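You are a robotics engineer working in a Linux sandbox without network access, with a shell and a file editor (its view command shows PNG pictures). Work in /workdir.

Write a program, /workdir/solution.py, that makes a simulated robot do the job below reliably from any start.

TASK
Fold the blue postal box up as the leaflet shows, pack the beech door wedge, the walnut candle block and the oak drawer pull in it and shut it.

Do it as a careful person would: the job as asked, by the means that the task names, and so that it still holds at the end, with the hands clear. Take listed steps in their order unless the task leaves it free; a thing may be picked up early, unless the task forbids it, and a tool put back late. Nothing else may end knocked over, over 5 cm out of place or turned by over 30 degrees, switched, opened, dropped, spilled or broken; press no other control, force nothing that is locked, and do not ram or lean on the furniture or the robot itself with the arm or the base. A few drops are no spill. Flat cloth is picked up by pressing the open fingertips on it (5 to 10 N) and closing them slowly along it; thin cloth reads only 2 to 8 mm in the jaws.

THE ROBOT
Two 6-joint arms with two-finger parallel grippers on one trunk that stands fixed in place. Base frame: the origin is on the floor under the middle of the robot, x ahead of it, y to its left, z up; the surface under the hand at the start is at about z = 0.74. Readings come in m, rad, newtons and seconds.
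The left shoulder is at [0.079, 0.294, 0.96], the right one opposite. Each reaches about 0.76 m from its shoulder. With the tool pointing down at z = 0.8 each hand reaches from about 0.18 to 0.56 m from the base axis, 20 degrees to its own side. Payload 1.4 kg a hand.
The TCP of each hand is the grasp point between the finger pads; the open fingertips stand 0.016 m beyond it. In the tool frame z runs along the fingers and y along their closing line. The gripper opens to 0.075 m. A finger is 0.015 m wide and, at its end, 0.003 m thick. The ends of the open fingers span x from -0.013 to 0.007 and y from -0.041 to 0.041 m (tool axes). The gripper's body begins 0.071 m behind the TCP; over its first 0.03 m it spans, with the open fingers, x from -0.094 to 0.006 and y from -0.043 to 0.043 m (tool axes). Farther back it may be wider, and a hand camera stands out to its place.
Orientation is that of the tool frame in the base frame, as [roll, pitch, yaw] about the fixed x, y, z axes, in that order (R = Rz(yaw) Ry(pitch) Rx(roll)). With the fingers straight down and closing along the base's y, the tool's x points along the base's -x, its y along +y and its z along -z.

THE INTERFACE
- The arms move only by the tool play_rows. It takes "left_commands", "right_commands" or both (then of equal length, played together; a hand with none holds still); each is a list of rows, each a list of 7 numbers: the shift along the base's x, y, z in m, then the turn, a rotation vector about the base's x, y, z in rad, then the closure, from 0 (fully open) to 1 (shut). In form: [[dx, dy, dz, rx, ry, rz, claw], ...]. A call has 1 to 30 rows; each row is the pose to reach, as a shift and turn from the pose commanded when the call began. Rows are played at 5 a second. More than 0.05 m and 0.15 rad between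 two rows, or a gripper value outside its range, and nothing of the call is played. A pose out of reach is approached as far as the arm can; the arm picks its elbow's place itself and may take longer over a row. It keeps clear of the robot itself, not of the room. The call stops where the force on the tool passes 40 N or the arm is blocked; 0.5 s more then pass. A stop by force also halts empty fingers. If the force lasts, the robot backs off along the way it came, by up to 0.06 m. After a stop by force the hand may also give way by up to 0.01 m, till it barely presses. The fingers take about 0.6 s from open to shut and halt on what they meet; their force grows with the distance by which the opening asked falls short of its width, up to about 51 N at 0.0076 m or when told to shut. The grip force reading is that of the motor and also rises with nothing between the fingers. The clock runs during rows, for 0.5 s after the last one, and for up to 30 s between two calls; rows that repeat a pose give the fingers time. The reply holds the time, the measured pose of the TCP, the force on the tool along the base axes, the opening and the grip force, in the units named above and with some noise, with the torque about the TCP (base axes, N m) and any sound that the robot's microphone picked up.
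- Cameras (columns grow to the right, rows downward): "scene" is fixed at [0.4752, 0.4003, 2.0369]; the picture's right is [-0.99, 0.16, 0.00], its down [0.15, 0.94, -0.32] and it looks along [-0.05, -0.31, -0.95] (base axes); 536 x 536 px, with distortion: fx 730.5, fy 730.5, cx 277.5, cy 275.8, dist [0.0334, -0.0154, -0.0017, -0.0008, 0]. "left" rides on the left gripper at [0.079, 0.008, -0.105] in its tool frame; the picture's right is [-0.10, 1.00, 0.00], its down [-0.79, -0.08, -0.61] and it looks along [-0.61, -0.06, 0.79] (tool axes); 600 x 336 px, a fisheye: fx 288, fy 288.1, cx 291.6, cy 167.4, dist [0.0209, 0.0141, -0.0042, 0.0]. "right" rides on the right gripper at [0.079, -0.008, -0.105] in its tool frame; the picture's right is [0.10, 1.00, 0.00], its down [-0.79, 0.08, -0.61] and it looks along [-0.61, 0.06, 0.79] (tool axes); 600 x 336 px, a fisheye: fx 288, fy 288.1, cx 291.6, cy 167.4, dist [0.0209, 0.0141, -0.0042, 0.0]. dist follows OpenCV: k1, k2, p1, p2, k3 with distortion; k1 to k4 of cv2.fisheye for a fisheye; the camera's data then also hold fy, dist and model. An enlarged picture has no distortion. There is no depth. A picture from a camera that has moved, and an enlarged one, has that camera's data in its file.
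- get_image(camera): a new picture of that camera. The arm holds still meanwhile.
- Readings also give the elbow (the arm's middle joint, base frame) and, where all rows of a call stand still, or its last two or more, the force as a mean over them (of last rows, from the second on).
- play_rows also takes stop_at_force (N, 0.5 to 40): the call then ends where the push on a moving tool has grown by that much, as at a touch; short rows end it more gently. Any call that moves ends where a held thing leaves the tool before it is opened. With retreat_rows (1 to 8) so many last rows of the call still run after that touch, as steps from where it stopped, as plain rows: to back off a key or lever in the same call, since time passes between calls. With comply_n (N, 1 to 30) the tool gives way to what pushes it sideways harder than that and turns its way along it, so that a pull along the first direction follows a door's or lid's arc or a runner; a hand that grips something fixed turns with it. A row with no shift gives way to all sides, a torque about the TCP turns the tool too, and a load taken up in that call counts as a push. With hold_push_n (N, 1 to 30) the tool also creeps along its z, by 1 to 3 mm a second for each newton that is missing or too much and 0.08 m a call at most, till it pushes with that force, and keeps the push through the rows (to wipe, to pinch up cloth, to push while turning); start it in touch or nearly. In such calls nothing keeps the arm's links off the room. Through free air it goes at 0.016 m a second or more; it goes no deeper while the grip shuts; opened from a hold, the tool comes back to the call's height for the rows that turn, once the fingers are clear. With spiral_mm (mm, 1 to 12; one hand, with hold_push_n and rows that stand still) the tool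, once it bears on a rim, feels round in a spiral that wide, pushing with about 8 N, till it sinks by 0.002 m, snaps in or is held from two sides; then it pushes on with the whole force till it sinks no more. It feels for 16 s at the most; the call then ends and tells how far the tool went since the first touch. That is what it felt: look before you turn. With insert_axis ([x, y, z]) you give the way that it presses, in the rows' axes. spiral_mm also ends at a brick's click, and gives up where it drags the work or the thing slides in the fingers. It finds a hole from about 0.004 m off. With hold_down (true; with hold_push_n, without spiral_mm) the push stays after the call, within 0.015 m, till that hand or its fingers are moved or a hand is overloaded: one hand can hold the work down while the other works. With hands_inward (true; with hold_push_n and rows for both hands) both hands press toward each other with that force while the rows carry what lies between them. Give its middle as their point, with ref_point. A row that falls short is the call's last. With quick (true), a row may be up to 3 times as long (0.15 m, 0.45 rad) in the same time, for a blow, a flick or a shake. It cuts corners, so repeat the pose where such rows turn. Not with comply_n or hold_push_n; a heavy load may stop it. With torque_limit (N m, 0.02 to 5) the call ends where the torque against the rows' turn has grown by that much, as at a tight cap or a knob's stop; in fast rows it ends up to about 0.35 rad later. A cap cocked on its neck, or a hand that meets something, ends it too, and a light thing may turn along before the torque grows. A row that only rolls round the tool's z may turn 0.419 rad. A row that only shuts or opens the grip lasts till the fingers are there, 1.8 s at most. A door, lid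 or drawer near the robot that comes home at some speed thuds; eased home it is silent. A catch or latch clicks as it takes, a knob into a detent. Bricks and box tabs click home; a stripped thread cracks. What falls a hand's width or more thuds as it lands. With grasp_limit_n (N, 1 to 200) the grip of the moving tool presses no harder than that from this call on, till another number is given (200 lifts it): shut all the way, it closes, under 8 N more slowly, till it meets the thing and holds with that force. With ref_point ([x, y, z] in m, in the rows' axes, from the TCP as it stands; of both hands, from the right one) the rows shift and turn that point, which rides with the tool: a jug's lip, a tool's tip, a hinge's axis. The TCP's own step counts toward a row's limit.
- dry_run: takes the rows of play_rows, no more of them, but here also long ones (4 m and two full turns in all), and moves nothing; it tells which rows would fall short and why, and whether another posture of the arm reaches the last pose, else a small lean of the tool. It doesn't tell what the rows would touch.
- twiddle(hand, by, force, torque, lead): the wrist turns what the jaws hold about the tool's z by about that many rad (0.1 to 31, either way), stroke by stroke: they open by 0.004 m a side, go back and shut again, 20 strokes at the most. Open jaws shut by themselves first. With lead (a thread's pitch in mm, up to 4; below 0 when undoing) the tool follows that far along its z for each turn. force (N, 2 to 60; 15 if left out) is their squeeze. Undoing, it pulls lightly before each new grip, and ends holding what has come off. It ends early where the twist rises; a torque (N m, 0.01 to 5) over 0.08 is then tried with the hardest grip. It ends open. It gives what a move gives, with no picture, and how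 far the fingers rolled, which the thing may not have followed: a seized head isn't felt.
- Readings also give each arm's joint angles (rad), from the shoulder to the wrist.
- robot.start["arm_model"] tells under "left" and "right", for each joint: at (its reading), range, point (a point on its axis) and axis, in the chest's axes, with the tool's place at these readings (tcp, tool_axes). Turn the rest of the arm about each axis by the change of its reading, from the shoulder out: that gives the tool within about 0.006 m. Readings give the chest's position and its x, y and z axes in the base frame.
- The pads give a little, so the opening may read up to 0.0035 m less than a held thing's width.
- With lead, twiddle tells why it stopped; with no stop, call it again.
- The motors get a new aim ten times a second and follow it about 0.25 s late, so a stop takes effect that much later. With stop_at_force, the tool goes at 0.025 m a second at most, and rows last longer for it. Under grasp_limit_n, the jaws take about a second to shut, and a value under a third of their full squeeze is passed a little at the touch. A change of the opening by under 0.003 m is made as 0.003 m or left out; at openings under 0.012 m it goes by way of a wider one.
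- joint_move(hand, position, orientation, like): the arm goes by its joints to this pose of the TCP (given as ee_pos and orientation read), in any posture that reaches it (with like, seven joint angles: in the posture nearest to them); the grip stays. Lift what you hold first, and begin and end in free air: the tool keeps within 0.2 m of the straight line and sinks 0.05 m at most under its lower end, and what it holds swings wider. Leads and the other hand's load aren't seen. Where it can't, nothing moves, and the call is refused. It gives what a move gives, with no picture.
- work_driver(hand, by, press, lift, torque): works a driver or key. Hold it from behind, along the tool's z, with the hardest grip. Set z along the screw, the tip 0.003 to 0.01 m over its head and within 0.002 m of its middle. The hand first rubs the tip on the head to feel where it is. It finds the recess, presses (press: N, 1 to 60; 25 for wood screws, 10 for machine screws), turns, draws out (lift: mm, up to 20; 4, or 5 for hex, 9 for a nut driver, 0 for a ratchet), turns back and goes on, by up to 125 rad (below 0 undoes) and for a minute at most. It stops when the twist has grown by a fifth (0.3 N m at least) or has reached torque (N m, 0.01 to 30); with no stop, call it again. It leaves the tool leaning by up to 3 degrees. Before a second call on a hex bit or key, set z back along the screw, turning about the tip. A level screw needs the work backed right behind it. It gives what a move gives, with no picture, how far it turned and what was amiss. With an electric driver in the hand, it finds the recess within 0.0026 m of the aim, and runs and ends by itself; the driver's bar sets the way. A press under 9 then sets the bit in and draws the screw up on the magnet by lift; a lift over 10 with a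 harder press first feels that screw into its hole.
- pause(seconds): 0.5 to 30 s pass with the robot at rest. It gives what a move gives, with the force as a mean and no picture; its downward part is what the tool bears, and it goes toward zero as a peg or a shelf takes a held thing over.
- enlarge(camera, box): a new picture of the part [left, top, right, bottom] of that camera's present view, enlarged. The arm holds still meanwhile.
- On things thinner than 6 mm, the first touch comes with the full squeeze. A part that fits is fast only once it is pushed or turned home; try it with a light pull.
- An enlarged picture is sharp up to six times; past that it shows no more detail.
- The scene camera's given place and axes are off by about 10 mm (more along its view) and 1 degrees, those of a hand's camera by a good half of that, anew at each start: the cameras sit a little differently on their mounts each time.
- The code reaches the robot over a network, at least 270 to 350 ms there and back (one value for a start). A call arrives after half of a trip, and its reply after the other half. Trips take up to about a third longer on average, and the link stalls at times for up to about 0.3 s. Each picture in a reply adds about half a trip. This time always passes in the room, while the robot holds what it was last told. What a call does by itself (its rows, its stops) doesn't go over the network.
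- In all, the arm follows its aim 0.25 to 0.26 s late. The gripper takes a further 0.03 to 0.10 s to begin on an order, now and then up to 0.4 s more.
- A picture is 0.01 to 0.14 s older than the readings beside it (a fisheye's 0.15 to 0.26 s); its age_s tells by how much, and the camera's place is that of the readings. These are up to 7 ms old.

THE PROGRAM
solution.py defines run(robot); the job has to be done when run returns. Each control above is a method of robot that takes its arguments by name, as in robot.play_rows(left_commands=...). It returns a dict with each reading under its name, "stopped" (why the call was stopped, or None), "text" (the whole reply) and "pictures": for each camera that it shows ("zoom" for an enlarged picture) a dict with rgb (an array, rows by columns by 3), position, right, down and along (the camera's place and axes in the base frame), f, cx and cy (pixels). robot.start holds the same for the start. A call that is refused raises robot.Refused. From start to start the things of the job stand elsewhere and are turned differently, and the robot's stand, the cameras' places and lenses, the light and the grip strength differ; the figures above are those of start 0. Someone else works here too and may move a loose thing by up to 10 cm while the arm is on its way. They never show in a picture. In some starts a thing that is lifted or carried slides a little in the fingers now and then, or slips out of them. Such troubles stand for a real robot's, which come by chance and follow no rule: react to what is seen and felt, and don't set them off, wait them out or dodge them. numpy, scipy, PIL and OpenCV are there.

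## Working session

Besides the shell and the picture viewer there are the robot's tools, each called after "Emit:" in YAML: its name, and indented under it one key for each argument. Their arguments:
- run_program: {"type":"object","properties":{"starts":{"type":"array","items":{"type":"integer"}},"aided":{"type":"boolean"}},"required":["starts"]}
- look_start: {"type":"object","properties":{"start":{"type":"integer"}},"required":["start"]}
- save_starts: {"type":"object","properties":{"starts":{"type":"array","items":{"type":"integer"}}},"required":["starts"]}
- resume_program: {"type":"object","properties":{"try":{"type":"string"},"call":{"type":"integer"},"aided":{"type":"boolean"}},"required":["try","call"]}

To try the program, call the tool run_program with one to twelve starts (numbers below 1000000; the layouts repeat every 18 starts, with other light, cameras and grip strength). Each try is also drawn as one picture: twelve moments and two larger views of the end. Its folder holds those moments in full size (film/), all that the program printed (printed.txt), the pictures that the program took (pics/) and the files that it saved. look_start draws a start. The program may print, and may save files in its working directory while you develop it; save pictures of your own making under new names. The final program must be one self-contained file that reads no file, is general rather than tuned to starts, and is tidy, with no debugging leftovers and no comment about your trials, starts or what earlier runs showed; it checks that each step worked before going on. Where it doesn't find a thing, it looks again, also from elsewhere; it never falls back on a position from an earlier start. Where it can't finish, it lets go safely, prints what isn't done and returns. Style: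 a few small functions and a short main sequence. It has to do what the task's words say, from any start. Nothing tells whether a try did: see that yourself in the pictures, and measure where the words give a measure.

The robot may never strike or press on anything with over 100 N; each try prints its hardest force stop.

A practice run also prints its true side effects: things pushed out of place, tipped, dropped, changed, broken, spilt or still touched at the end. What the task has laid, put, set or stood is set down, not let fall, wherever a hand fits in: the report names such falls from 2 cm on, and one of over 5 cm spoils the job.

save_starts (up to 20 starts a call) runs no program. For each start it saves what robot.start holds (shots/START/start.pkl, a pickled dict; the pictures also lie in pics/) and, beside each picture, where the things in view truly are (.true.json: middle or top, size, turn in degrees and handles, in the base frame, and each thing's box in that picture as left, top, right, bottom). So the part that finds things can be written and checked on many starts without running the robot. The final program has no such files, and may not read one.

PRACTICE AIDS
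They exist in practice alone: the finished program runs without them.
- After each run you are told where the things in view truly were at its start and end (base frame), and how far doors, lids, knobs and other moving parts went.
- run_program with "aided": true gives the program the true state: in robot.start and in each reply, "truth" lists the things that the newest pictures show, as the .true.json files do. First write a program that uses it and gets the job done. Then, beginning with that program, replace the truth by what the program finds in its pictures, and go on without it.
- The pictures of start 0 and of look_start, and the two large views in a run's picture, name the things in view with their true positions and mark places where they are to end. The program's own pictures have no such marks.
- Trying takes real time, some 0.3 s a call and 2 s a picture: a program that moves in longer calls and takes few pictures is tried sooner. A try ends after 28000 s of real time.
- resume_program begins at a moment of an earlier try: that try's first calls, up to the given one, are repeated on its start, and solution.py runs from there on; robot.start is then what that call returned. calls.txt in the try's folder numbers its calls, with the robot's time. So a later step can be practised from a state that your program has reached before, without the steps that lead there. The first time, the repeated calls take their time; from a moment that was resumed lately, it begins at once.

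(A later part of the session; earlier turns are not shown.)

```bash
cd /workdir; cat src/i_bench.py src/j_setup.py src/n_main.py
```

```text
# ---------------------------------------------------------------- the bench

HOME = np.array([0.4, 0.0])      # where the middle of the blank is best worked on


def grown(block, by):
    return block[0], block[1] - by, block[2] + by


def item_block(name, T):
    return T, SIZES[name] * np.array([-0.5, -0.5, 0]), SIZES[name] * np.array([0.5, 0.5, 1])


class Bench:
    """The hands, and what is known of the things before them."""

    def __init__(self, robot):
        self.hands = Hands(robot)
        self.scene = np.eye(4)           # takes the scene camera's given pose to its true one
        self.box, self.guesses = Box(flat_pose(*TABLE_MIDDLE)), []      # guesses: angles that the next look may find
        self.items, self.packed = {}, {}                                # poses on the table, and in the box
        self.leaflet, self.table, self.mirrors = [], None, [1, -1]
        self.margin = 0.03               # round all things, for as long as the arms' errors aren't known
        self.rng = np.random.default_rng(0)

    def things(self, but=None):
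        blocks = self.leaflet + [item_block(name, T) for name, T in self.items.items() if name != but]
        return [CHEST] + [grown(block, self.margin) for block in blocks]

    def contents(self):
        return [item_block(name, self.box.T @ T) for name, T in self.packed.items()]

    def scene_view(self, points=None, doubt=(0.003, 0.001)):
        """The scene camera's view, enlarged round some points if they are given."""
        picture = self.hands.robot.start["pictures"]["scene"]
        size = np.array(picture["rgb"].shape[1::-1])
        if points is None:
            picture = self.hands.picture("scene")
        else:
            pixels = project(picture, self.scene @ camera_pose(picture), points)
            half = np.clip(np.ptp(pixels, axis=0).max() / 2 + 12, 45, size.min() / 2)
            middle = np.clip((pixels.min(0) + pixels.max(0)) / 2, half, size - half)
            picture = self.hands.enlarged(np.r_[middle - half, middle + half])
        return View(picture, self.scene @ camera_pose(picture), doubt)

    def hand_view(self, arm):
        self.hands.restate(arm)
        return View(self.hands.picture(arm.side), arm.camera(), (0.0007, 0.003))

    def expect(self, name, likely, low, high):
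        """Tells the next look at what angle a crease is likely to rest, and between which ones for sure."""
        self.box.angles[name] = likely
        self.guesses = [{name: angle} for angle in np.arange(low, high, 0.002 / min(depth(name) * len(family(name)), 0.12))]

    def look(self, arm=None):
        """Finds the box's place and angles anew, above all as a hand in free air sees them; gives how far it has moved."""
        views = [self.hand_view(arm)] if arm else []
        views.append(self.scene_view(apply(self.box.T, self.box.corners())))
        box, share = track(views, self.box, self.guesses)
        if share < 0.45:
            views.append(self.scene_view())
            rough = find_box(views, self.box, place_of(self.box.T), [0.15, 0.15, rad(48)])
            box, share = max([(box, share)] + [track(views, rough, self.guesses) for _ in [rough] if rough], key=lambda found: found[1])
        if share < 0.2:
            raise Failed("the box isn't to be seen")
        moved = np.abs(apply(inv(self.box.T) @ box.T, self.box.corners()) - self.box.corners()).max()
        self.box, self.guesses = box, []
        return moved

    def travel(self, poses, widths=None):
        """Takes hands through free air to poses, or to joint angles."""
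        goals = {arm: arm.solve(T)[0] if np.ndim(T) == 2 else T for arm, T in poses.items()}
        self.hands.swing(route(self.hands.arms, goals, widths or {}, self.things(), self.box.blocks(), self.rng), widths)

    def stand_by(self):
        self.travel({arm: standby(arm) for arm in self.hands.arms})

    def let_go(self):
        """Takes both hands back from whatever they touch, and out of the way."""
        for arm in self.hands.arms:
            if arm.tip()[2, 3] < TABLE + 0.12:
                self.hands.grip(arm, arm.width + 0.012, grasp_limit_n=200)
                with suppress(Failed):
                    self.hands.withdraw(arm, HOVER)
        self.stand_by()

    def plan_at(self, T, task):
        """The best plan for a task with the box standing at T."""
        return choose(self.hands.arms, Box(T, self.box.angles), self.things(), self.table, task)

    def places(self):
        """Where the box can slide to in a straight line, and what speaks against each place."""
        here = place_of(self.box.T)
        spots = np.r_[HOME, here[2]] + grid([0.14, 0.27, rad(60)], [0.02, 0.03, rad(12)])
        spots = spots[inside(self.table, apply(flat_pose(*spots.T), self.box.corners(["floor"]))).min(-1) > 0]
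        corners = self.box.corners()
        rim = np.vstack([corners, (corners + np.roll(corners, 1, 0)) / 2])
        clear = gaps((apply(flat_pose(*np.linspace(here + 0 * spots, spots, 7).T), rim), 0), self.things()).min(-1)
        spots = spots[(clear >= np.minimum(clear[:, :1], [0] + [0.015] * 5 + [0.025]) - 0.001).all(1)]
        T = flat_pose(*spots.T)
        astray = np.linalg.norm(apply(T, [0.04 * Y])[:, 0, :2] - HOME, axis=1) + 0.2 * np.abs(T[:, 0, 1])
        return T, 0.025 * np.linalg.norm((spots - here) * [1, 1, 0.2], axis=1) + 0.025 * (astray - astray.min(initial=1))

    def better_place(self, task, room, enough):
        """A place to which the box is worth sliding for a task that has so much room now, or None."""
        places, costs = self.places()
        best = min(room + 0.003, enough) - 0.02 * (room < 0), None
        hope = np.minimum(hopes(self.hands.arms, places, self.table, task.works), 0.014) - costs
        for k in np.argsort(-hope)[:50]:
            if hope[k] < best[0] + 0.002:
                break
            there = self.plan_at(places[k], task).room
            if there > room + 0.002 and min(there, 0.014) - costs[k] > best[0]:
                best = min(there, 0.014) - costs[k], places[k]
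        return best[1]

    def plan(self, task):
        """The best plan for a task, if need be after the box is slid to a better place."""
        task = task._replace(works=[work._replace(cost=work.cost + self.rng.uniform(0, 0.001)) for work in task.works])
        plan = self.plan_at(self.box.T, task)
        for enough in np.minimum(task.enough, [1, 0.001, 0.001]):
            log("plan", task.moving[:1], plan.room, describe(plan))
            if plan.room >= enough or (place := self.better_place(task, plan.room, enough)) is None:
                break
            slide(self, place)
            plan = self.plan_at(self.box.T, task)
        if plan.room < -0.006:
            raise Failed("the hands have no room")
        return plan

    def begin(self, plan, gap=0):
        """Brings the working hand to its start, and has the other one press the card down or keep away."""
        arm, other, first = plan.arm, self.hands.other(plan.arm), plan.work.strokes[0]
        aside = standby(other) if plan.hold is None else backed(self.box.T @ plan.hold, HOVER)
        self.travel({arm: self.box.T @ first.poses[0], other: aside}, {arm: first.widths[0], other: gap})
        if self.look(arm) > 0.03:
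            raise Failed("the box has been moved")
        if plan.hold is not None:
            down = self.box.T @ plan.hold
            self.hands.line(other, [raised(backed(down, 0.004), 0.005), down, down, down], 0.06, push=np.outer([0, -1, -5, -10], Z))

    def do(self, arm, s, **options):
        """Makes a stroke; one that ends in free air is taken to its end even after a stop."""
        poses = self.box.T @ s.poses
        reply = self.hands.line(arm, poses, s.speed, s.widths, wrench(s.pushes, self.box.T[:3, :3]), **options)
        if reply["stopped"] and not s.pushes[-1].any():
            self.hands.line(arm, [arm.tip(), poses[-1]], s.speed, s.widths[-1], **options)

    def do_both(self, strokes):
        """Takes both hands at once to the ends of their strokes."""
        self.hands.together({arm: (self.box.T @ s.poses[-1], s.widths[-1], wrench(s.pushes[-1], self.box.T[:3, :3]))
                             for arm, s in strokes.items()})

    def place(self, arm, name, side=0):
        """Where a hand's fingertips are in the frame of a crease: their middle, or the inner (-1) or outer (1) one."""
        T = inv(self.box.T @ self.box.crease(name)) @ arm.tip()
        return T[:3, 3] + side * T[:3, 1] * np.sign(T[0, 1]) * arm.width / 2 - corner_drop(T[:3, :3]) * Z

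    def end(self, plan):
        """Has the holding hand let go, and looks at what has come of the work."""
        if plan.hold is not None:
            self.hands.withdraw(self.hands.other(plan.arm), HOVER)
        self.look(plan.arm)


def box_grips(bench):
    """Ways to take the box along, by a wall or by pressing on its floor: the fingertips' pose, opening and push."""
    box, grips = bench.box, []
    turns = [upright(yaw) @ about(1, pitch) for yaw in (np.pi / 2, -np.pi / 2) for pitch in rad([0, 25, -25])]
    for wall in ("side+", "side-"):
        if box.angles[wall] > rad(70):
            grips += [(box.crease(wall) @ pose(R, arc(0.033, box.angles[wall], along)[0]), 0.028, 0, wall)
                      for R in turns for along in (0, 0.04, -0.04)]
    if not grips:
        grips = [(pose(about(2, yaw) @ R, [u, v, CARD + corner_drop(R)]), 0.06, 13, "floor")
                 for R in turns for yaw in rad([0, 45, 90, 135]) for u, v in ((0, 0), (0.04, 0), (-0.04, 0), (0, 0.04))]
    return [(T, width, press) for T, width, press, held in grips
            if gaps(hand_balls(width, box.T @ T), box.blocks(set(PANELS) - {held}) + bench.contents()).min() > 0.001]


def slide(bench, goal):
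    """Slides the box to another place."""
    def way():
        return inv(bench.box.T) @ between(bench.box.T, goal, np.linspace(0, 1, 7))
    works = []
    for grip, width, press in box_grips(bench):
        poses = np.array([raised(grip, 0.05), *(way() @ grip), raised(way()[-1] @ grip, 0.05)])
        works.append(Work([Stroke(poses, np.full(9, width), wrench(np.outer([0] + [-press] * 7 + [0], Z)), 0.08)],
                          None, None, 0.002 * abs(grip[2, 0]), (grip, width, press)))
    plan = bench.plan(Task(works, NAMES, enough=-1))
    hands, arm, (grip, width, press) = bench.hands, plan.arm, plan.work.how
    bench.begin(plan)
    poses = bench.box.T @ way() @ grip
    hands.line(arm, [raised(poses[0], 0.005), poses[0], poses[0]], 0.07, push=np.outer([0, 0.2, 1], -press * Z))
    if not press:
        hands.grip(arm, 0, grasp_limit_n=15)
    bench.box.T = goal
    hands.line(arm, poses, 0.07, push=press * (0.25 * unit(poses[-1, :3, 3] - poses[0, :3, 3] + 0.01 * Z) - Z))
    hands.grip(arm, width, grasp_limit_n=200)
    hands.withdraw(arm, 0.05)
    bench.look(arm)


# ---------------------------------------------------------------- finding everything

def closer(bench, view, points):
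    """The scene camera's view enlarged round some points; a hand's view as it is."""
    return view if view.picture.get("model") == "fisheye" else bench.scene_view(points)


def spot(bench, name, view):
    """Looks for an item on the table, and closely at what seems to be it."""
    T = spot_item(view, name, [item_block(*item) for item in bench.items.items()] + bench.contents())
    if T is None:
        return False
    close = past_walls(closer(bench, view, apply(T, 2 * item_corners(name))), bench.box, T[:3, 3])
    T, (match,) = fit_item([close], name, place_of(T), [0.018, 0.018, np.pi])
    log("spot", name, place_of(T), match)
    if match > 0.35:
        bench.items[name] = T
    return match > 0.35


def survey(bench):
    """Finds the blank, the leaflet and the items, with the arms out of the way."""
    view = bench.scene_view()
    bench.leaflet = find_leaflet(view) or bench.leaflet
    blank = find_box([view], Box(np.eye(4))) or find_box([bench.hand_view(arm) for arm in bench.hands.arms], Box(np.eye(4)))
    if blank is None or not bench.leaflet:
        raise Failed("the blank or the leaflet isn't to be seen")
    bench.box, bench.items = blank, {}
    for name in SIZES:
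        spot(bench, name, view)
    feet = apply(bench.leaflet[0][0] @ inv(LEAFLET_FACE), [[x, y, 0] for x in (-0.21, 0.21) for y in (0, 0.15)])
    known = np.vstack([apply(blank.T, 0.8 * blank.corners()), feet, *(apply(T, item_corners(name)) for name, T in bench.items.items())])
    bench.table = find_table(view, known)


def viewpoints(bench, arm):
    """Joint angles from which a hand's camera sees much of the blank, each as unlike those before as can be."""
    middle = (HOME + bench.box.T[:2, 3]) / 2
    places = np.r_[middle, TABLE + 0.11] + bench.rng.uniform(-1, 1, (2500, 3)) * [0.12, 0.2, 0.035]
    T = pose(leaning(*(bench.rng.uniform(0, 1, (2500, 3)) * [2 * np.pi, 2 * np.pi, 0.75]).T), places)
    q, middles, radii, room = elbow_room(arm, T, JAW, 0 * Z, bench.things(), [])
    other = bench.hands.other(arm)
    room = np.minimum(room, ball_gap((middles[0], radii), arm_balls(other, standby(other), JAW)) - 0.08)
    rim = apply(inv(T @ arm.mount) @ bench.box.T, EDGES[EDGES[:, 6] > 0, :3][::4])
    x, y = np.moveaxis(project(bench.hands.robot.start["pictures"][arm.side], np.eye(4), rim), -1, 0)
    seen = (np.abs(x - 300) < 270) & (y > 20) & (y < np.where(np.abs(x - 300) < 150, 150, 310)) & (rim[..., 2] > 0)
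    sight = (seen / np.linalg.norm(rim, axis=-1).clip(0.25)).sum(1) * (room > 0.012)
    q = q[np.argsort(-sight)[:max((sight > 0.5 * sight.max()).sum(), 20)]]
    picked = [0]
    for _ in range(9):
        picked.append((np.abs(q[:, None] - q[picked]) * [2, 2, 2, 1, 1.5, 0.7]).sum(-1).min(1).argmax())
    return sorted(q[picked], key=lambda angles: angles[5])


def tour(bench, arm):
    """Pictures of the blank by a hand's camera, each with the joints' angles and the ways they came."""
    other, shots = bench.hands.other(arm), []
    for q in viewpoints(bench, arm):
        bench.travel({arm: q} if shots else {arm: q, other: standby(other)}, {arm: JAW})
        shots.append((bench.hands.picture(arm.side), arm.q, arm.way))
    return shots


def sightings(arm, shots, blank):
    """Where an arm's camera stood for each shot that shows the blank, and where the fingertips are in its pictures."""
    sights = []
    for picture, q, way in shots:
        if sight := sight_blank(View(picture, arm.camera(q, way), (0.02, 0.08)), blank):
            sights.append((q, way, inv(blank.T) @ sight[0], sight[1]))
    if len(sights) < 6:
        raise Failed("a hand's camera doesn't find the blank")
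    return sights, shots[0][0], fingertip_pixels(arm, [shot[0] for shot in shots])


def blank_in_scene(bench):
    """The blank's pose by the scene camera alone."""
    view = bench.scene_view(apply(bench.box.T, bench.box.corners()), (0.01, 0.02))
    sight = sight_blank(view, bench.box)
    if sight is None:
        raise Failed("the scene camera doesn't find the blank")
    return view.T @ inv(sight[0]) @ bench.box.T


def calibrate(bench):
    """Measures the errors of the arms and the cameras on views of the flat blank."""
    bench.leaflet = find_leaflet(bench.scene_view())
    bench.stand_by()
    survey(bench)
    before = blank_in_scene(bench)
    tours = {arm: tour(bench, arm) for arm in bench.hands.arms}
    bench.stand_by()
    after = blank_in_scene(bench)
    blank = bench.box.T
    for _ in range(3):
        blank, errors, misfit = fit_arms({arm: sightings(arm, tours[arm], Box(blank)) for arm in tours}, place_of(blank))
        bench.hands.left.error, bench.hands.right.error = errors
    if misfit > 0.8 or np.abs(place_of(inv(before) @ after)).max() > 0.005:
        raise Failed("the views of the blank don't agree")
    bench.scene, bench.margin = blank @ inv(after) @ bench.scene, 0
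    survey(bench)
    bench.box = Box(blank)
    bench.look()


# ---------------------------------------------------------------- the job

STEPS = [("finding the things", calibrate),
         ("folding the side walls up", lambda bench: fold_each(bench, ["side+", "side-"], nip_task, nip_up)),
         ("folding the ears in", lambda bench: fold_each(bench, [name for name in NAMES if kind(name) == "ear"], ear_task, fold_ear)),
         ("folding the front wall up", raise_front),
         ("rolling the inner wall in", roll_front),
         ("folding the wings and the flap up", lambda bench: fold_each(bench, ["wing+", "wing-", "flap"], nip_task, nip_up)),
         ("folding the back wall up", raise_back),
         ("packing the drawer pull", partial(pack, "oak")),
         ("packing the door wedge", partial(pack, "beech")),
         ("packing the candle block", partial(pack, "walnut")),
         ("shutting the lid", shut_lid)]


def attempt(bench, step, tries=4):
    """Does a step; where it goes wrong, lets go, looks again and starts it over. Tells whether it got done."""
    for k in range(tries):
        try:
            if k:
                bench.let_go()
            if k and step is not calibrate:
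                bench.look()
            step(bench)
            return True
        except (Failed, bench.hands.robot.Refused) as trouble:
            print(trouble)
    return False


def run(robot):
    bench = Bench(robot)
    left = list(dropwhile(lambda step: attempt(bench, step[1]), STEPS))
    with suppress(Failed, robot.Refused):
        bench.let_go()
    print("Not done: " + ", ".join(what for what, _ in left) if left else "The box is folded, packed and shut.")
```

```bash
cd /workdir; cat src/l_pack.py src/m_lid.py
```

```text
# ---------------------------------------------------------------- packing

GRIP_AT = {"beech": (-0.015, -0.032, 0.005), "walnut": (0, 0.012, -0.012), "oak": (0, 0.028, -0.028)}
TOPS = {"beech": [(-0.03, 0, 0.026), (0, 0, 0.019), (0.03, 0, 0.011)], "walnut": [(0, 0, 0.025)],
        "oak": [(0, 0, 0.028), (0.028, 0, 0.028), (-0.028, 0, 0.028)]}
SLOTS = {"oak": (-0.051, -0.002), "beech": (0.044, -0.002), "walnut": (-0.006, 0.035)}      # in the box, or mirrored
ROOM = np.array([[-0.07, -0.062], [0.07, 0.074]])       # the part of the floor that the wings and the flap leave free
Carry = namedtuple("Carry", "room arm grip mirror slot")


def item_turns(name):
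    return np.arange(0, 2 * np.pi, np.pi / 2 if name == "walnut" else np.pi)


def item_grips(name):
    """Poses of the fingertips in an item's frame, and what speaks against each."""
    grips, costs = [], []
    for yaw, along, pitch, roll in product(item_turns(name), GRIP_AT[name], rad(np.arange(-50, 51, 10)), rad([0, 10, -10])):
        R = about(2, yaw) @ about(0, roll) @ about(1, pitch) @ upright(0.0)
        at = along * (heading(yaw) if name == "walnut" else X) + R[:, 2] * [0.012, 0.012, 0]
        grips.append(pose(R, at + (0.004 + corner_drop(R) + 0.02 * abs(roll)) * Z))
        costs.append(0.006 * pitch ** 2 + 0.03 * abs(roll) + 0.1 * abs(along - GRIP_AT[name][0]))
    return np.array(grips), np.array(costs)


def jaws_for(bench, name):
    """The opening with which the fingers go down beside an item: narrower in the box."""
    return min(SIZES[name][1] + (0.012 if in_box(bench, bench.items[name]) else 0.026), JAW)


def in_box(bench, T):
    return (np.abs(apply(inv(bench.box.T), T[:3, 3])[:2]) < 0.085).all()


def best_carry(bench, name, box):
    """The arm, the grip and the item's place in a box that leave the most room."""
    T, (grips, costs) = bench.items[name], item_grips(name)
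    contents = [grown(item_block(other, box.T @ at), -0.006) for other, at in bench.packed.items()]
    things, panels, best = bench.things(name) + contents, box.blocks(), Carry(-1, None, None, None, None)
    for arm in bench.hands.arms:
        def room(poses, width):
            return elbow_room(arm, np.array(poses), width, 0 * Z, things, panels)[3].min(0)
        picking = np.minimum(room([raised(T @ grips, height) for height in (0, 0.05, 0.08)], jaws_for(bench, name)), 0.01)
        able = np.argsort(costs - picking)[:120]
        for mirror, yaw in product(bench.mirrors, item_turns(name)):
            slot = pose(about(2, yaw + np.pi / 2), [mirror * SLOTS[name][0], SLOTS[name][1], CARD])
            down = box.T @ slot @ grips[able]
            score = np.minimum(picking[able], room([down, raised(down, 0.07)], SIZES[name][1] + 0.008)) - costs[able]
            if score.max() > best.room:
                best = Carry(score.max(), arm, grips[able[score.argmax()]], mirror, slot)
    return best


def refit(bench, name, arm=None):
    """Finds an item more exactly near its known place, also as a hand sees it; tells whether it is there."""
    T = bench.items[name]
    views = [bench.hand_view(arm)] if arm else []
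    views.append(bench.scene_view(apply(T, 2 * item_corners(name))))
    T, matches = fit_item([past_walls(view, bench.box, T[:3, 3]) for view in views], name, place_of(T), [0.018, 0.018, 0.3])
    log("refit", name, (place_of(T) - place_of(bench.items[name])) * [1e3, 1e3, 57], np.round(matches, 2))
    if max(matches) > 0.45:
        bench.items[name] = raised(T, CARD * in_box(bench, T))
    return max(matches) > 0.45


def lies_in_box(bench, name, view):
    """Looks for an item all over the box's floor."""
    box = bench.box
    close = past_walls(closer(bench, view, apply(box.T, box.corners(["floor", "side+", "side-"]))), box, box.T[:3, 3])
    T, (match,) = fit_item([close], name, place_of(box.T), [0.078, 0.078, np.pi], bench.contents())
    log("in box", name, match)
    if match > 0.55 and in_box(bench, T):
        bench.items[name] = raised(T, CARD)
    return name in bench.items


def lookouts(bench):
    """Views of the table, one after the other: the scene camera's, then those of the hands from above."""
    bench.stand_by()
    bench.look()
    yield bench.scene_view()
    for arm, yaw in product(bench.hands.arms, (np.pi, 0.0)):
        T = pose(leaning(yaw, np.pi, 0.4), [0.48, 0.5 * arm.foot[1], TABLE + 0.22])
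        bench.travel({arm: T, bench.hands.other(arm): standby(bench.hands.other(arm))})
        yield bench.hand_view(arm)


def find_item(bench, name, arm):
    """Looks for an item where it was, and else in the box and over the whole table."""
    if name in bench.items and refit(bench, name, arm):
        return
    bench.items.pop(name, None)
    if not any(lies_in_box(bench, name, view) or spot(bench, name, view) for view in lookouts(bench)):
        raise Failed(f"the {name} piece isn't to be seen")


def still_there(bench, name, arm):
    """Whether a close look shows an item just about where it was thought to be."""
    before = bench.items[name]
    return refit(bench, name, arm) and np.abs(place_of(inv(before) @ bench.items[name]) * [1, 1, 0.05]).max() < 0.008


def holds_item(arm):
    return arm.width > 0.012


def pick_up(bench, name, carry):
    """Takes an item from where a close look shows it; tells whether the hand has it."""
    hands, arm, before = bench.hands, carry.arm, bench.items[name]
    bench.travel({arm: raised(before @ carry.grip, 0.06), hands.other(arm): standby(hands.other(arm))}, {arm: jaws_for(bench, name)})
    if not still_there(bench, name, arm):
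        return False
    T = bench.items[name] @ carry.grip
    hands.line(arm, [raised(T, 0.035), raised(T, 0.01), T], 0.07)
    hands.grip(arm, 0, grasp_limit_n=35)
    hands.line(arm, [raised(T, 0.08)], 0.1)
    log("  held", arm.width * 1e3)
    return holds_item(arm)


def set_down(bench, arm, T):
    """Lowers what the hand holds till it stands, and lets go."""
    hands = bench.hands
    hands.line(arm, [raised(T, 0.034)], 0.08)
    hands.settle(arm, raised(T, 0.034), 0.0015, 2)
    hands.line(arm, [raised(T, 0.004), raised(T, -0.004)], 0.05)
    hands.grip(arm, arm.width + 0.011, grasp_limit_n=200)
    hands.line(arm, [raised(T, 0.07)], 0.1)


def put_in(bench, name, carry):
    """Carries the item in the hand to its place in the box."""
    arm, came_from = carry.arm, bench.items.pop(name)
    ends = np.outer([-1, 1], X) * (SIZES[name][0] / 2 - 0.015) + 0.014 * Z
    arm.load = np.c_[apply(inv(carry.grip), np.linspace(*ends, 4)), np.full(4, 0.02)]
    try:
        bench.travel({arm: raised(bench.box.T @ carry.slot @ carry.grip, 0.07)})
        bench.look(arm)
        if holds_item(arm):
            set_down(bench, arm, bench.box.T @ carry.slot @ carry.grip)
            bench.items[name], bench.mirrors = bench.box.T @ carry.slot, [carry.mirror]
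    except Failed:
        bench.travel({arm: raised(came_from @ carry.grip, 0.08)})
        set_down(bench, arm, came_from @ carry.grip)
        raise
    finally:
        arm.load = Arm.load


def draw_near(bench, name):
    """Presses a fingertip on an item that lies too far off, and slides it nearer."""
    hands, T = bench.hands, bench.items[name]
    things, panels = bench.things(name), bench.box.blocks()
    shifts = np.array([far * heading(way) for far in (0.04, 0.08, 0.12, 0.16, 0.2) for way in rad(np.arange(90, 271, 15))])
    ways = apply(T, item_corners(name)) + np.multiply.outer(np.linspace(0, 1, 7), shifts)[:, :, None]
    clear = gaps((ways, 0), things + panels).min(-1)
    free = (clear >= np.minimum(clear[0], np.linspace(0, 0.03, 7)[:, None]) - 0.001).all(0) & (inside(bench.table, ways[-1]).min(-1) > 0)
    far = np.min([np.linalg.norm((T[:3, 3] + shifts - arm.foot)[:, :2], axis=1) for arm in hands.arms], 0)
    shift = shifts[np.argmin(np.maximum(far, 0.48) + 0.1 * np.linalg.norm(shifts, axis=1) + ~free)]
    R = leaning(*rad(list(product(range(0, 360, 20), range(120, 241, 15), (20, 35, 45, 52, 58, 63)))).T)
    downs = pose(R[:, None], apply(T, TOPS[name]) + corner_drop(R)[:, None, None] * Z).reshape(-1, 4, 4)
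    rooms = np.array([elbow_room(arm, np.stack([raised(downs, 0.04), downs, pose(p=shift) @ downs]), 0, -5 * Z, things, panels)[3].min(0)
                      for arm in hands.arms])
    side, best = np.unravel_index((np.minimum(rooms, 0.01) - 0.005 * downs[:, 2, 2] - 0.002 * bench.rng.random(rooms.shape)).argmax(), rooms.shape)
    log("draw", name, shift, rooms[side, best], np.round(downs[best, :3, 2], 2))
    if rooms[side, best] < -0.006:
        raise Failed(f"the {name} piece is out of reach")
    arm, down = hands.arms[side], downs[best]
    bench.travel({arm: raised(down, 0.04), hands.other(arm): standby(hands.other(arm))}, {arm: 0})
    if still_there(bench, name, arm):
        down = bench.items[name] @ inv(T) @ down
        hands.line(arm, [raised(down, 0.006), down, down, down], 0.06, push=np.outer([0, -1, -4, -5], Z))
        hands.line(arm, [down, pose(p=shift) @ down], 0.06, push=2 * unit(shift) - 5 * Z)
        hands.line(arm, [arm.tip(), raised(arm.tip(), 0.06)], 0.1)
        bench.items[name] = pose(p=shift) @ bench.items[name]


def make_reachable(bench, name, room):
    """Slides the box to where a hand can take an item to it, or else draws the item nearer."""
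    places, costs = bench.places()
    for k in np.argsort(costs + 0.004 * bench.rng.random(len(costs)))[:200:8]:
        if best_carry(bench, name, Box(places[k], bench.box.angles)).room > max(room + 0.003, -0.002):
            return slide(bench, places[k])
    draw_near(bench, name)


def pack(name, bench):
    """Puts an item in the box; if it slips on the way or comes to lie badly, it is taken anew."""
    arm = None
    for _ in range(8):
        find_item(bench, name, arm)
        T = inv(bench.box.T) @ bench.items[name]
        corners = apply(T, item_corners(name))[:, :2]
        if (corners > ROOM[0]).all() and (corners < ROOM[1]).all():
            bench.packed[name] = T
            del bench.items[name]
            return
        carry = best_carry(bench, name, bench.box)
        log("carry", name, carry.room, carry.arm.side, carry.mirror, np.round(carry.grip[:3, 3] * 1e3), np.round(carry.grip[:3, 2], 2))
        arm = carry.arm
        if carry.room < -0.005:
            make_reachable(bench, name, carry.room)
        elif pick_up(bench, name, carry):
            put_in(bench, name, carry)
    raise Failed(f"the {name} piece doesn't get into the box")


# ---------------------------------------------------------------- the back wall and the lid

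SHUT = {"back": rad(88), "lid": rad(93), "flap": rad(86), "wing+": rad(92), "wing-": rad(92)}


class Closer:
    """The hand that takes the lid over, leaning back; places are those of its front finger, from the back wall's crease."""

    def __init__(self, yaw, pitch, along):
        self.R, self.along, self.cost = leaning(yaw, 0, rad(31)) @ about(1, pitch), along, abs(pitch) / 150 + abs(along) / 30

    def stroke(self, box, points, widths=0, pushes=(0, 0, 0)):
        return stroke(box.crease("back"), self.R, np.array(points) + self.along * Y + corner_drop(self.R) * Z, widths, pushes, 0.07, -X)

    def lifting(self, box, angles, width, back=0, pull=0):
        """The jaws stand astride the flap and take the lid's end up."""
        angles, back = np.broadcast_arrays(np.atleast_1d(angles), back)
        R = about(1, -0.6 * angles) @ self.R
        points = arc(0.204, angles, self.along) - R[:, :, 2] * (0.018 + back[:, None])
        return stroke(box.crease("back"), R, points, width, arc(pull, angles + 0.6), 0.08)

    def freeing(self, box):
        return self.lifting(box, rad(32), 0.036, [0, 0, 0, 0.045])

    def raising(self, box):
        """From behind the lid's end to the back wall, which it pushes upright."""
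        points = np.array([[235, 0, 75], [200, 0, 70], [150, 0, 110], [95, 0, 150], [45, 0, 150], [20, 0, 100], [3, 0, 45], [3, 0, 45]]) / 1e3
        return self.stroke(box, points, 0, np.outer([0, 0, 1, 1, 1.5, 2.5, 4, 4], -X))

    def leaving(self, box):
        return self.stroke(box, np.array([[30, 0, 70], [80, 0, 120], [150, 0, 140], [175, 0, 165]]) / 1e3)

    def pushing(self, box, angles, offset=0):
        """Behind the lid, with the back wall and the lid together bent so far."""
        angles = np.atleast_1d(angles)
        r = np.interp(angles, rad([45, 75, 100, 135, 145, 180]), [0.158, 0.138, 0.135, 0.074, 0.061, 0.058])
        points = arc(0.051, np.minimum(angles, np.pi / 2)) + arc(r, angles) + arc(0.004, angles - np.pi / 2)
        return self.stroke(box, points - np.outer(np.interp(angles, rad([45, 75]), [0.018, 0]), Z) + offset,
                           np.interp(angles, rad([100, 135]), [0, 0.073]), arc(np.interp(angles, rad([110, 135]), [1.5, 0]), angles + np.pi / 2))

    def on_lid(self, box, x, z, pushes=(0, 0, 0)):
        """The front finger is on the lid, and the other one behind the back wall."""
        return self.stroke(box, [x, 0, z], 0.073, pushes)


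CLOSERS = [Closer(*how) for how in product((np.pi / 2, -np.pi / 2), rad([0, 15, -15, 30, -30]), (0, 0.03, -0.03))]


def back_task(box):
    holds = presses([[u, v, CARD] for v in (0.02, -0.01) for u in (0, 0.025, -0.025)])
    start = box.angles["back"]
    return Task([Work([c.lifting(box, start, 0.036, 0.05), c.lifting(box, [start, rad(35), rad(68)], 0.02), c.freeing(box),
                       c.raising(box), c.leaving(box)], holds, -HOLD * Z, c.cost, c) for c in CLOSERS], family("back"), [{"back": a} for a in rad([30, 60, 90])], 0.003)


def raise_back(bench):
    """Takes the lid's end up by the flap, then pushes the back wall upright."""
    plan = bench.plan(back_task(bench.box))
    arm, closer = plan.arm, plan.work.how
    bench.begin(plan)
    box, start = bench.box, bench.box.angles["back"]
    bench.expect("back", rad(32), rad(-2), rad(50))
    bench.do(arm, closer.lifting(box, start, 0.036, [0.025, 0]), hold=HOLD)
    bench.hands.grip(arm, 0)
    bench.do(arm, closer.lifting(box, np.linspace(start, rad(68), 8)[1:], 0, pull=2), hold=HOLD)
    bench.do(arm, closer.lifting(box, rad([60, 50, 40, 32]), 0), hold=HOLD)
    bench.do(arm, closer.freeing(box), hold=HOLD)
    bench.look(arm)
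    if bench.box.angles["back"] < rad(22):
        raise Failed("the back wall doesn't come up")
    bench.expect("back", rad(40), rad(20), rad(60))
    bench.do(arm, closer.raising(bench.box), hold=HOLD)
    bench.do(arm, closer.leaving(bench.box), hold=HOLD)
    bench.end(plan)


def tucking(box, R, along, x, z, push=0):
    """The upper finger of the hand that leans out over the front wall, in the frame of that wall's crease."""
    return stroke(box.crease("front"), R, np.array([x, along, z]) + corner_drop(R) * Z, 0.01, -push * X, 0.08, -X)


def shut_task(box):
    turns = [leaning(yaw, 0, lean) @ about(1, pitch) for lean, pitch, yaw in product(rad([40, 32]), rad([0, 15, -15, 30, -30]), rad([90, -90]))]
    holds = np.array([tucking(box, R, along, -0.006, 0.0535).poses[0] for along in (0, 0.025, -0.025) for R in turns])
    return Task([Work([c.pushing(box, box.angles["back"] + box.angles["lid"], [0.04, 0, 0]), c.pushing(box, rad([75, 100, 120, 135, 156, 180]))],
                      holds, -HOLD * Z, c.cost, c) for c in CLOSERS],
                family("back"), [{"back": a, "lid": b} for a, b in rad([[60, 0], [90, 0], [90, 22], [90, 45]])], 0.003)


def lower_lid(bench, plan, tuck):
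    """Takes the lid over till the flap hangs just before the front wall; gives how much higher the hand has to aim."""
    box, arm, closer, tucker = bench.box, plan.arm, plan.work.how, bench.hands.other(plan.arm)
    start = box.angles["back"] + box.angles["lid"]
    for angles in np.array_split(np.linspace(start, rad(135), 10), 4):
        bench.do(arm, closer.pushing(box, angles), hold=HOLD)
    offset = np.zeros(3)
    for k, point in enumerate(np.array([[-47, 0, 96], [-48, 0, 86], [-50, 0, 81.5]]) / 1e3):
        if k == 1:
            bench.do(tucker, chain(tuck(-0.006, 0.0535), tuck(-0.003, 0.06), tuck(0.03, 0.075), tuck(0.045, 0.095)))
        bench.do(arm, closer.on_lid(box, *(point + offset)[::2]), hold=HOLD * (k == 0))
        offset += 0.7 * (point - bench.place(arm, "back", -1)) * [1, 0, 1]
    return offset[2]


def tuck_flap(bench, plan, tuck, offset):
    """One hand pushes the flap in behind the front wall, while the other one presses the lid down."""
    box, arm, closer, tucker = bench.box, plan.arm, plan.work.how, bench.hands.other(plan.arm)
    for x, z, push in ((0.01, 0.093, 1), (-0.005, 0.085, 3), (-0.013, 0.083, 3.5), (-0.014, 0.083, 4)):
        bench.do_both({tucker: tuck(x, z, push), arm: closer.on_lid(box, -0.061, 0.0815 + offset, -X)})
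        offset += 0.6 * (0.0815 - bench.place(arm, "back", -1)[2])
    for low, z, press in ((0.072, 0.077, 1), (0.061, 0.072, 2), (0.061, 0.066, 5), (0.061, 0.063, 8), (0.061, 0.063, 11)):
        bench.do_both({tucker: tuck(-0.013, low, 4), arm: closer.on_lid(box, -0.061, z + offset, -X - press * Z)})
        if bench.place(arm, "back", -1)[2] < 0.066:
            break
    bench.do_both({tucker: tuck(0.01, 0.08), arm: closer.on_lid(box, -0.059, 0.063 + offset, -X - press * Z)})
    bench.do(tucker, tuck(0.04, 0.11))
    bench.do(arm, closer.on_lid(box, -0.059, 0.054, -14 * Z))
    bench.hands.wait(5)
    bench.do(arm, chain(closer.on_lid(box, -0.055, 0.065), closer.on_lid(box, -0.02, 0.13)))


def shut_lid(bench):
    plan = bench.plan(shut_task(bench.box))
    bench.begin(plan, 0.01)
    hold = inv(bench.box.crease("front")) @ plan.hold
    tuck = partial(tucking, bench.box, hold[:3, :3], hold[1, 3])
    bench.guesses = [SHUT] + [{"back": a, "lid": b} for a in rad(np.arange(40, 68, 2)) for b in rad(np.arange(30, 60, 2.5))]
    tuck_flap(bench, plan, tuck, lower_lid(bench, plan, tuck))
    bench.box = bench.box.folded({name: SHUT[name] for name in ("back", "lid")})
    bench.look(bench.hands.other(plan.arm))
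    if bench.box.angles["back"] + bench.box.angles["lid"] < rad(172):
        raise Failed("the lid doesn't stay shut")
```

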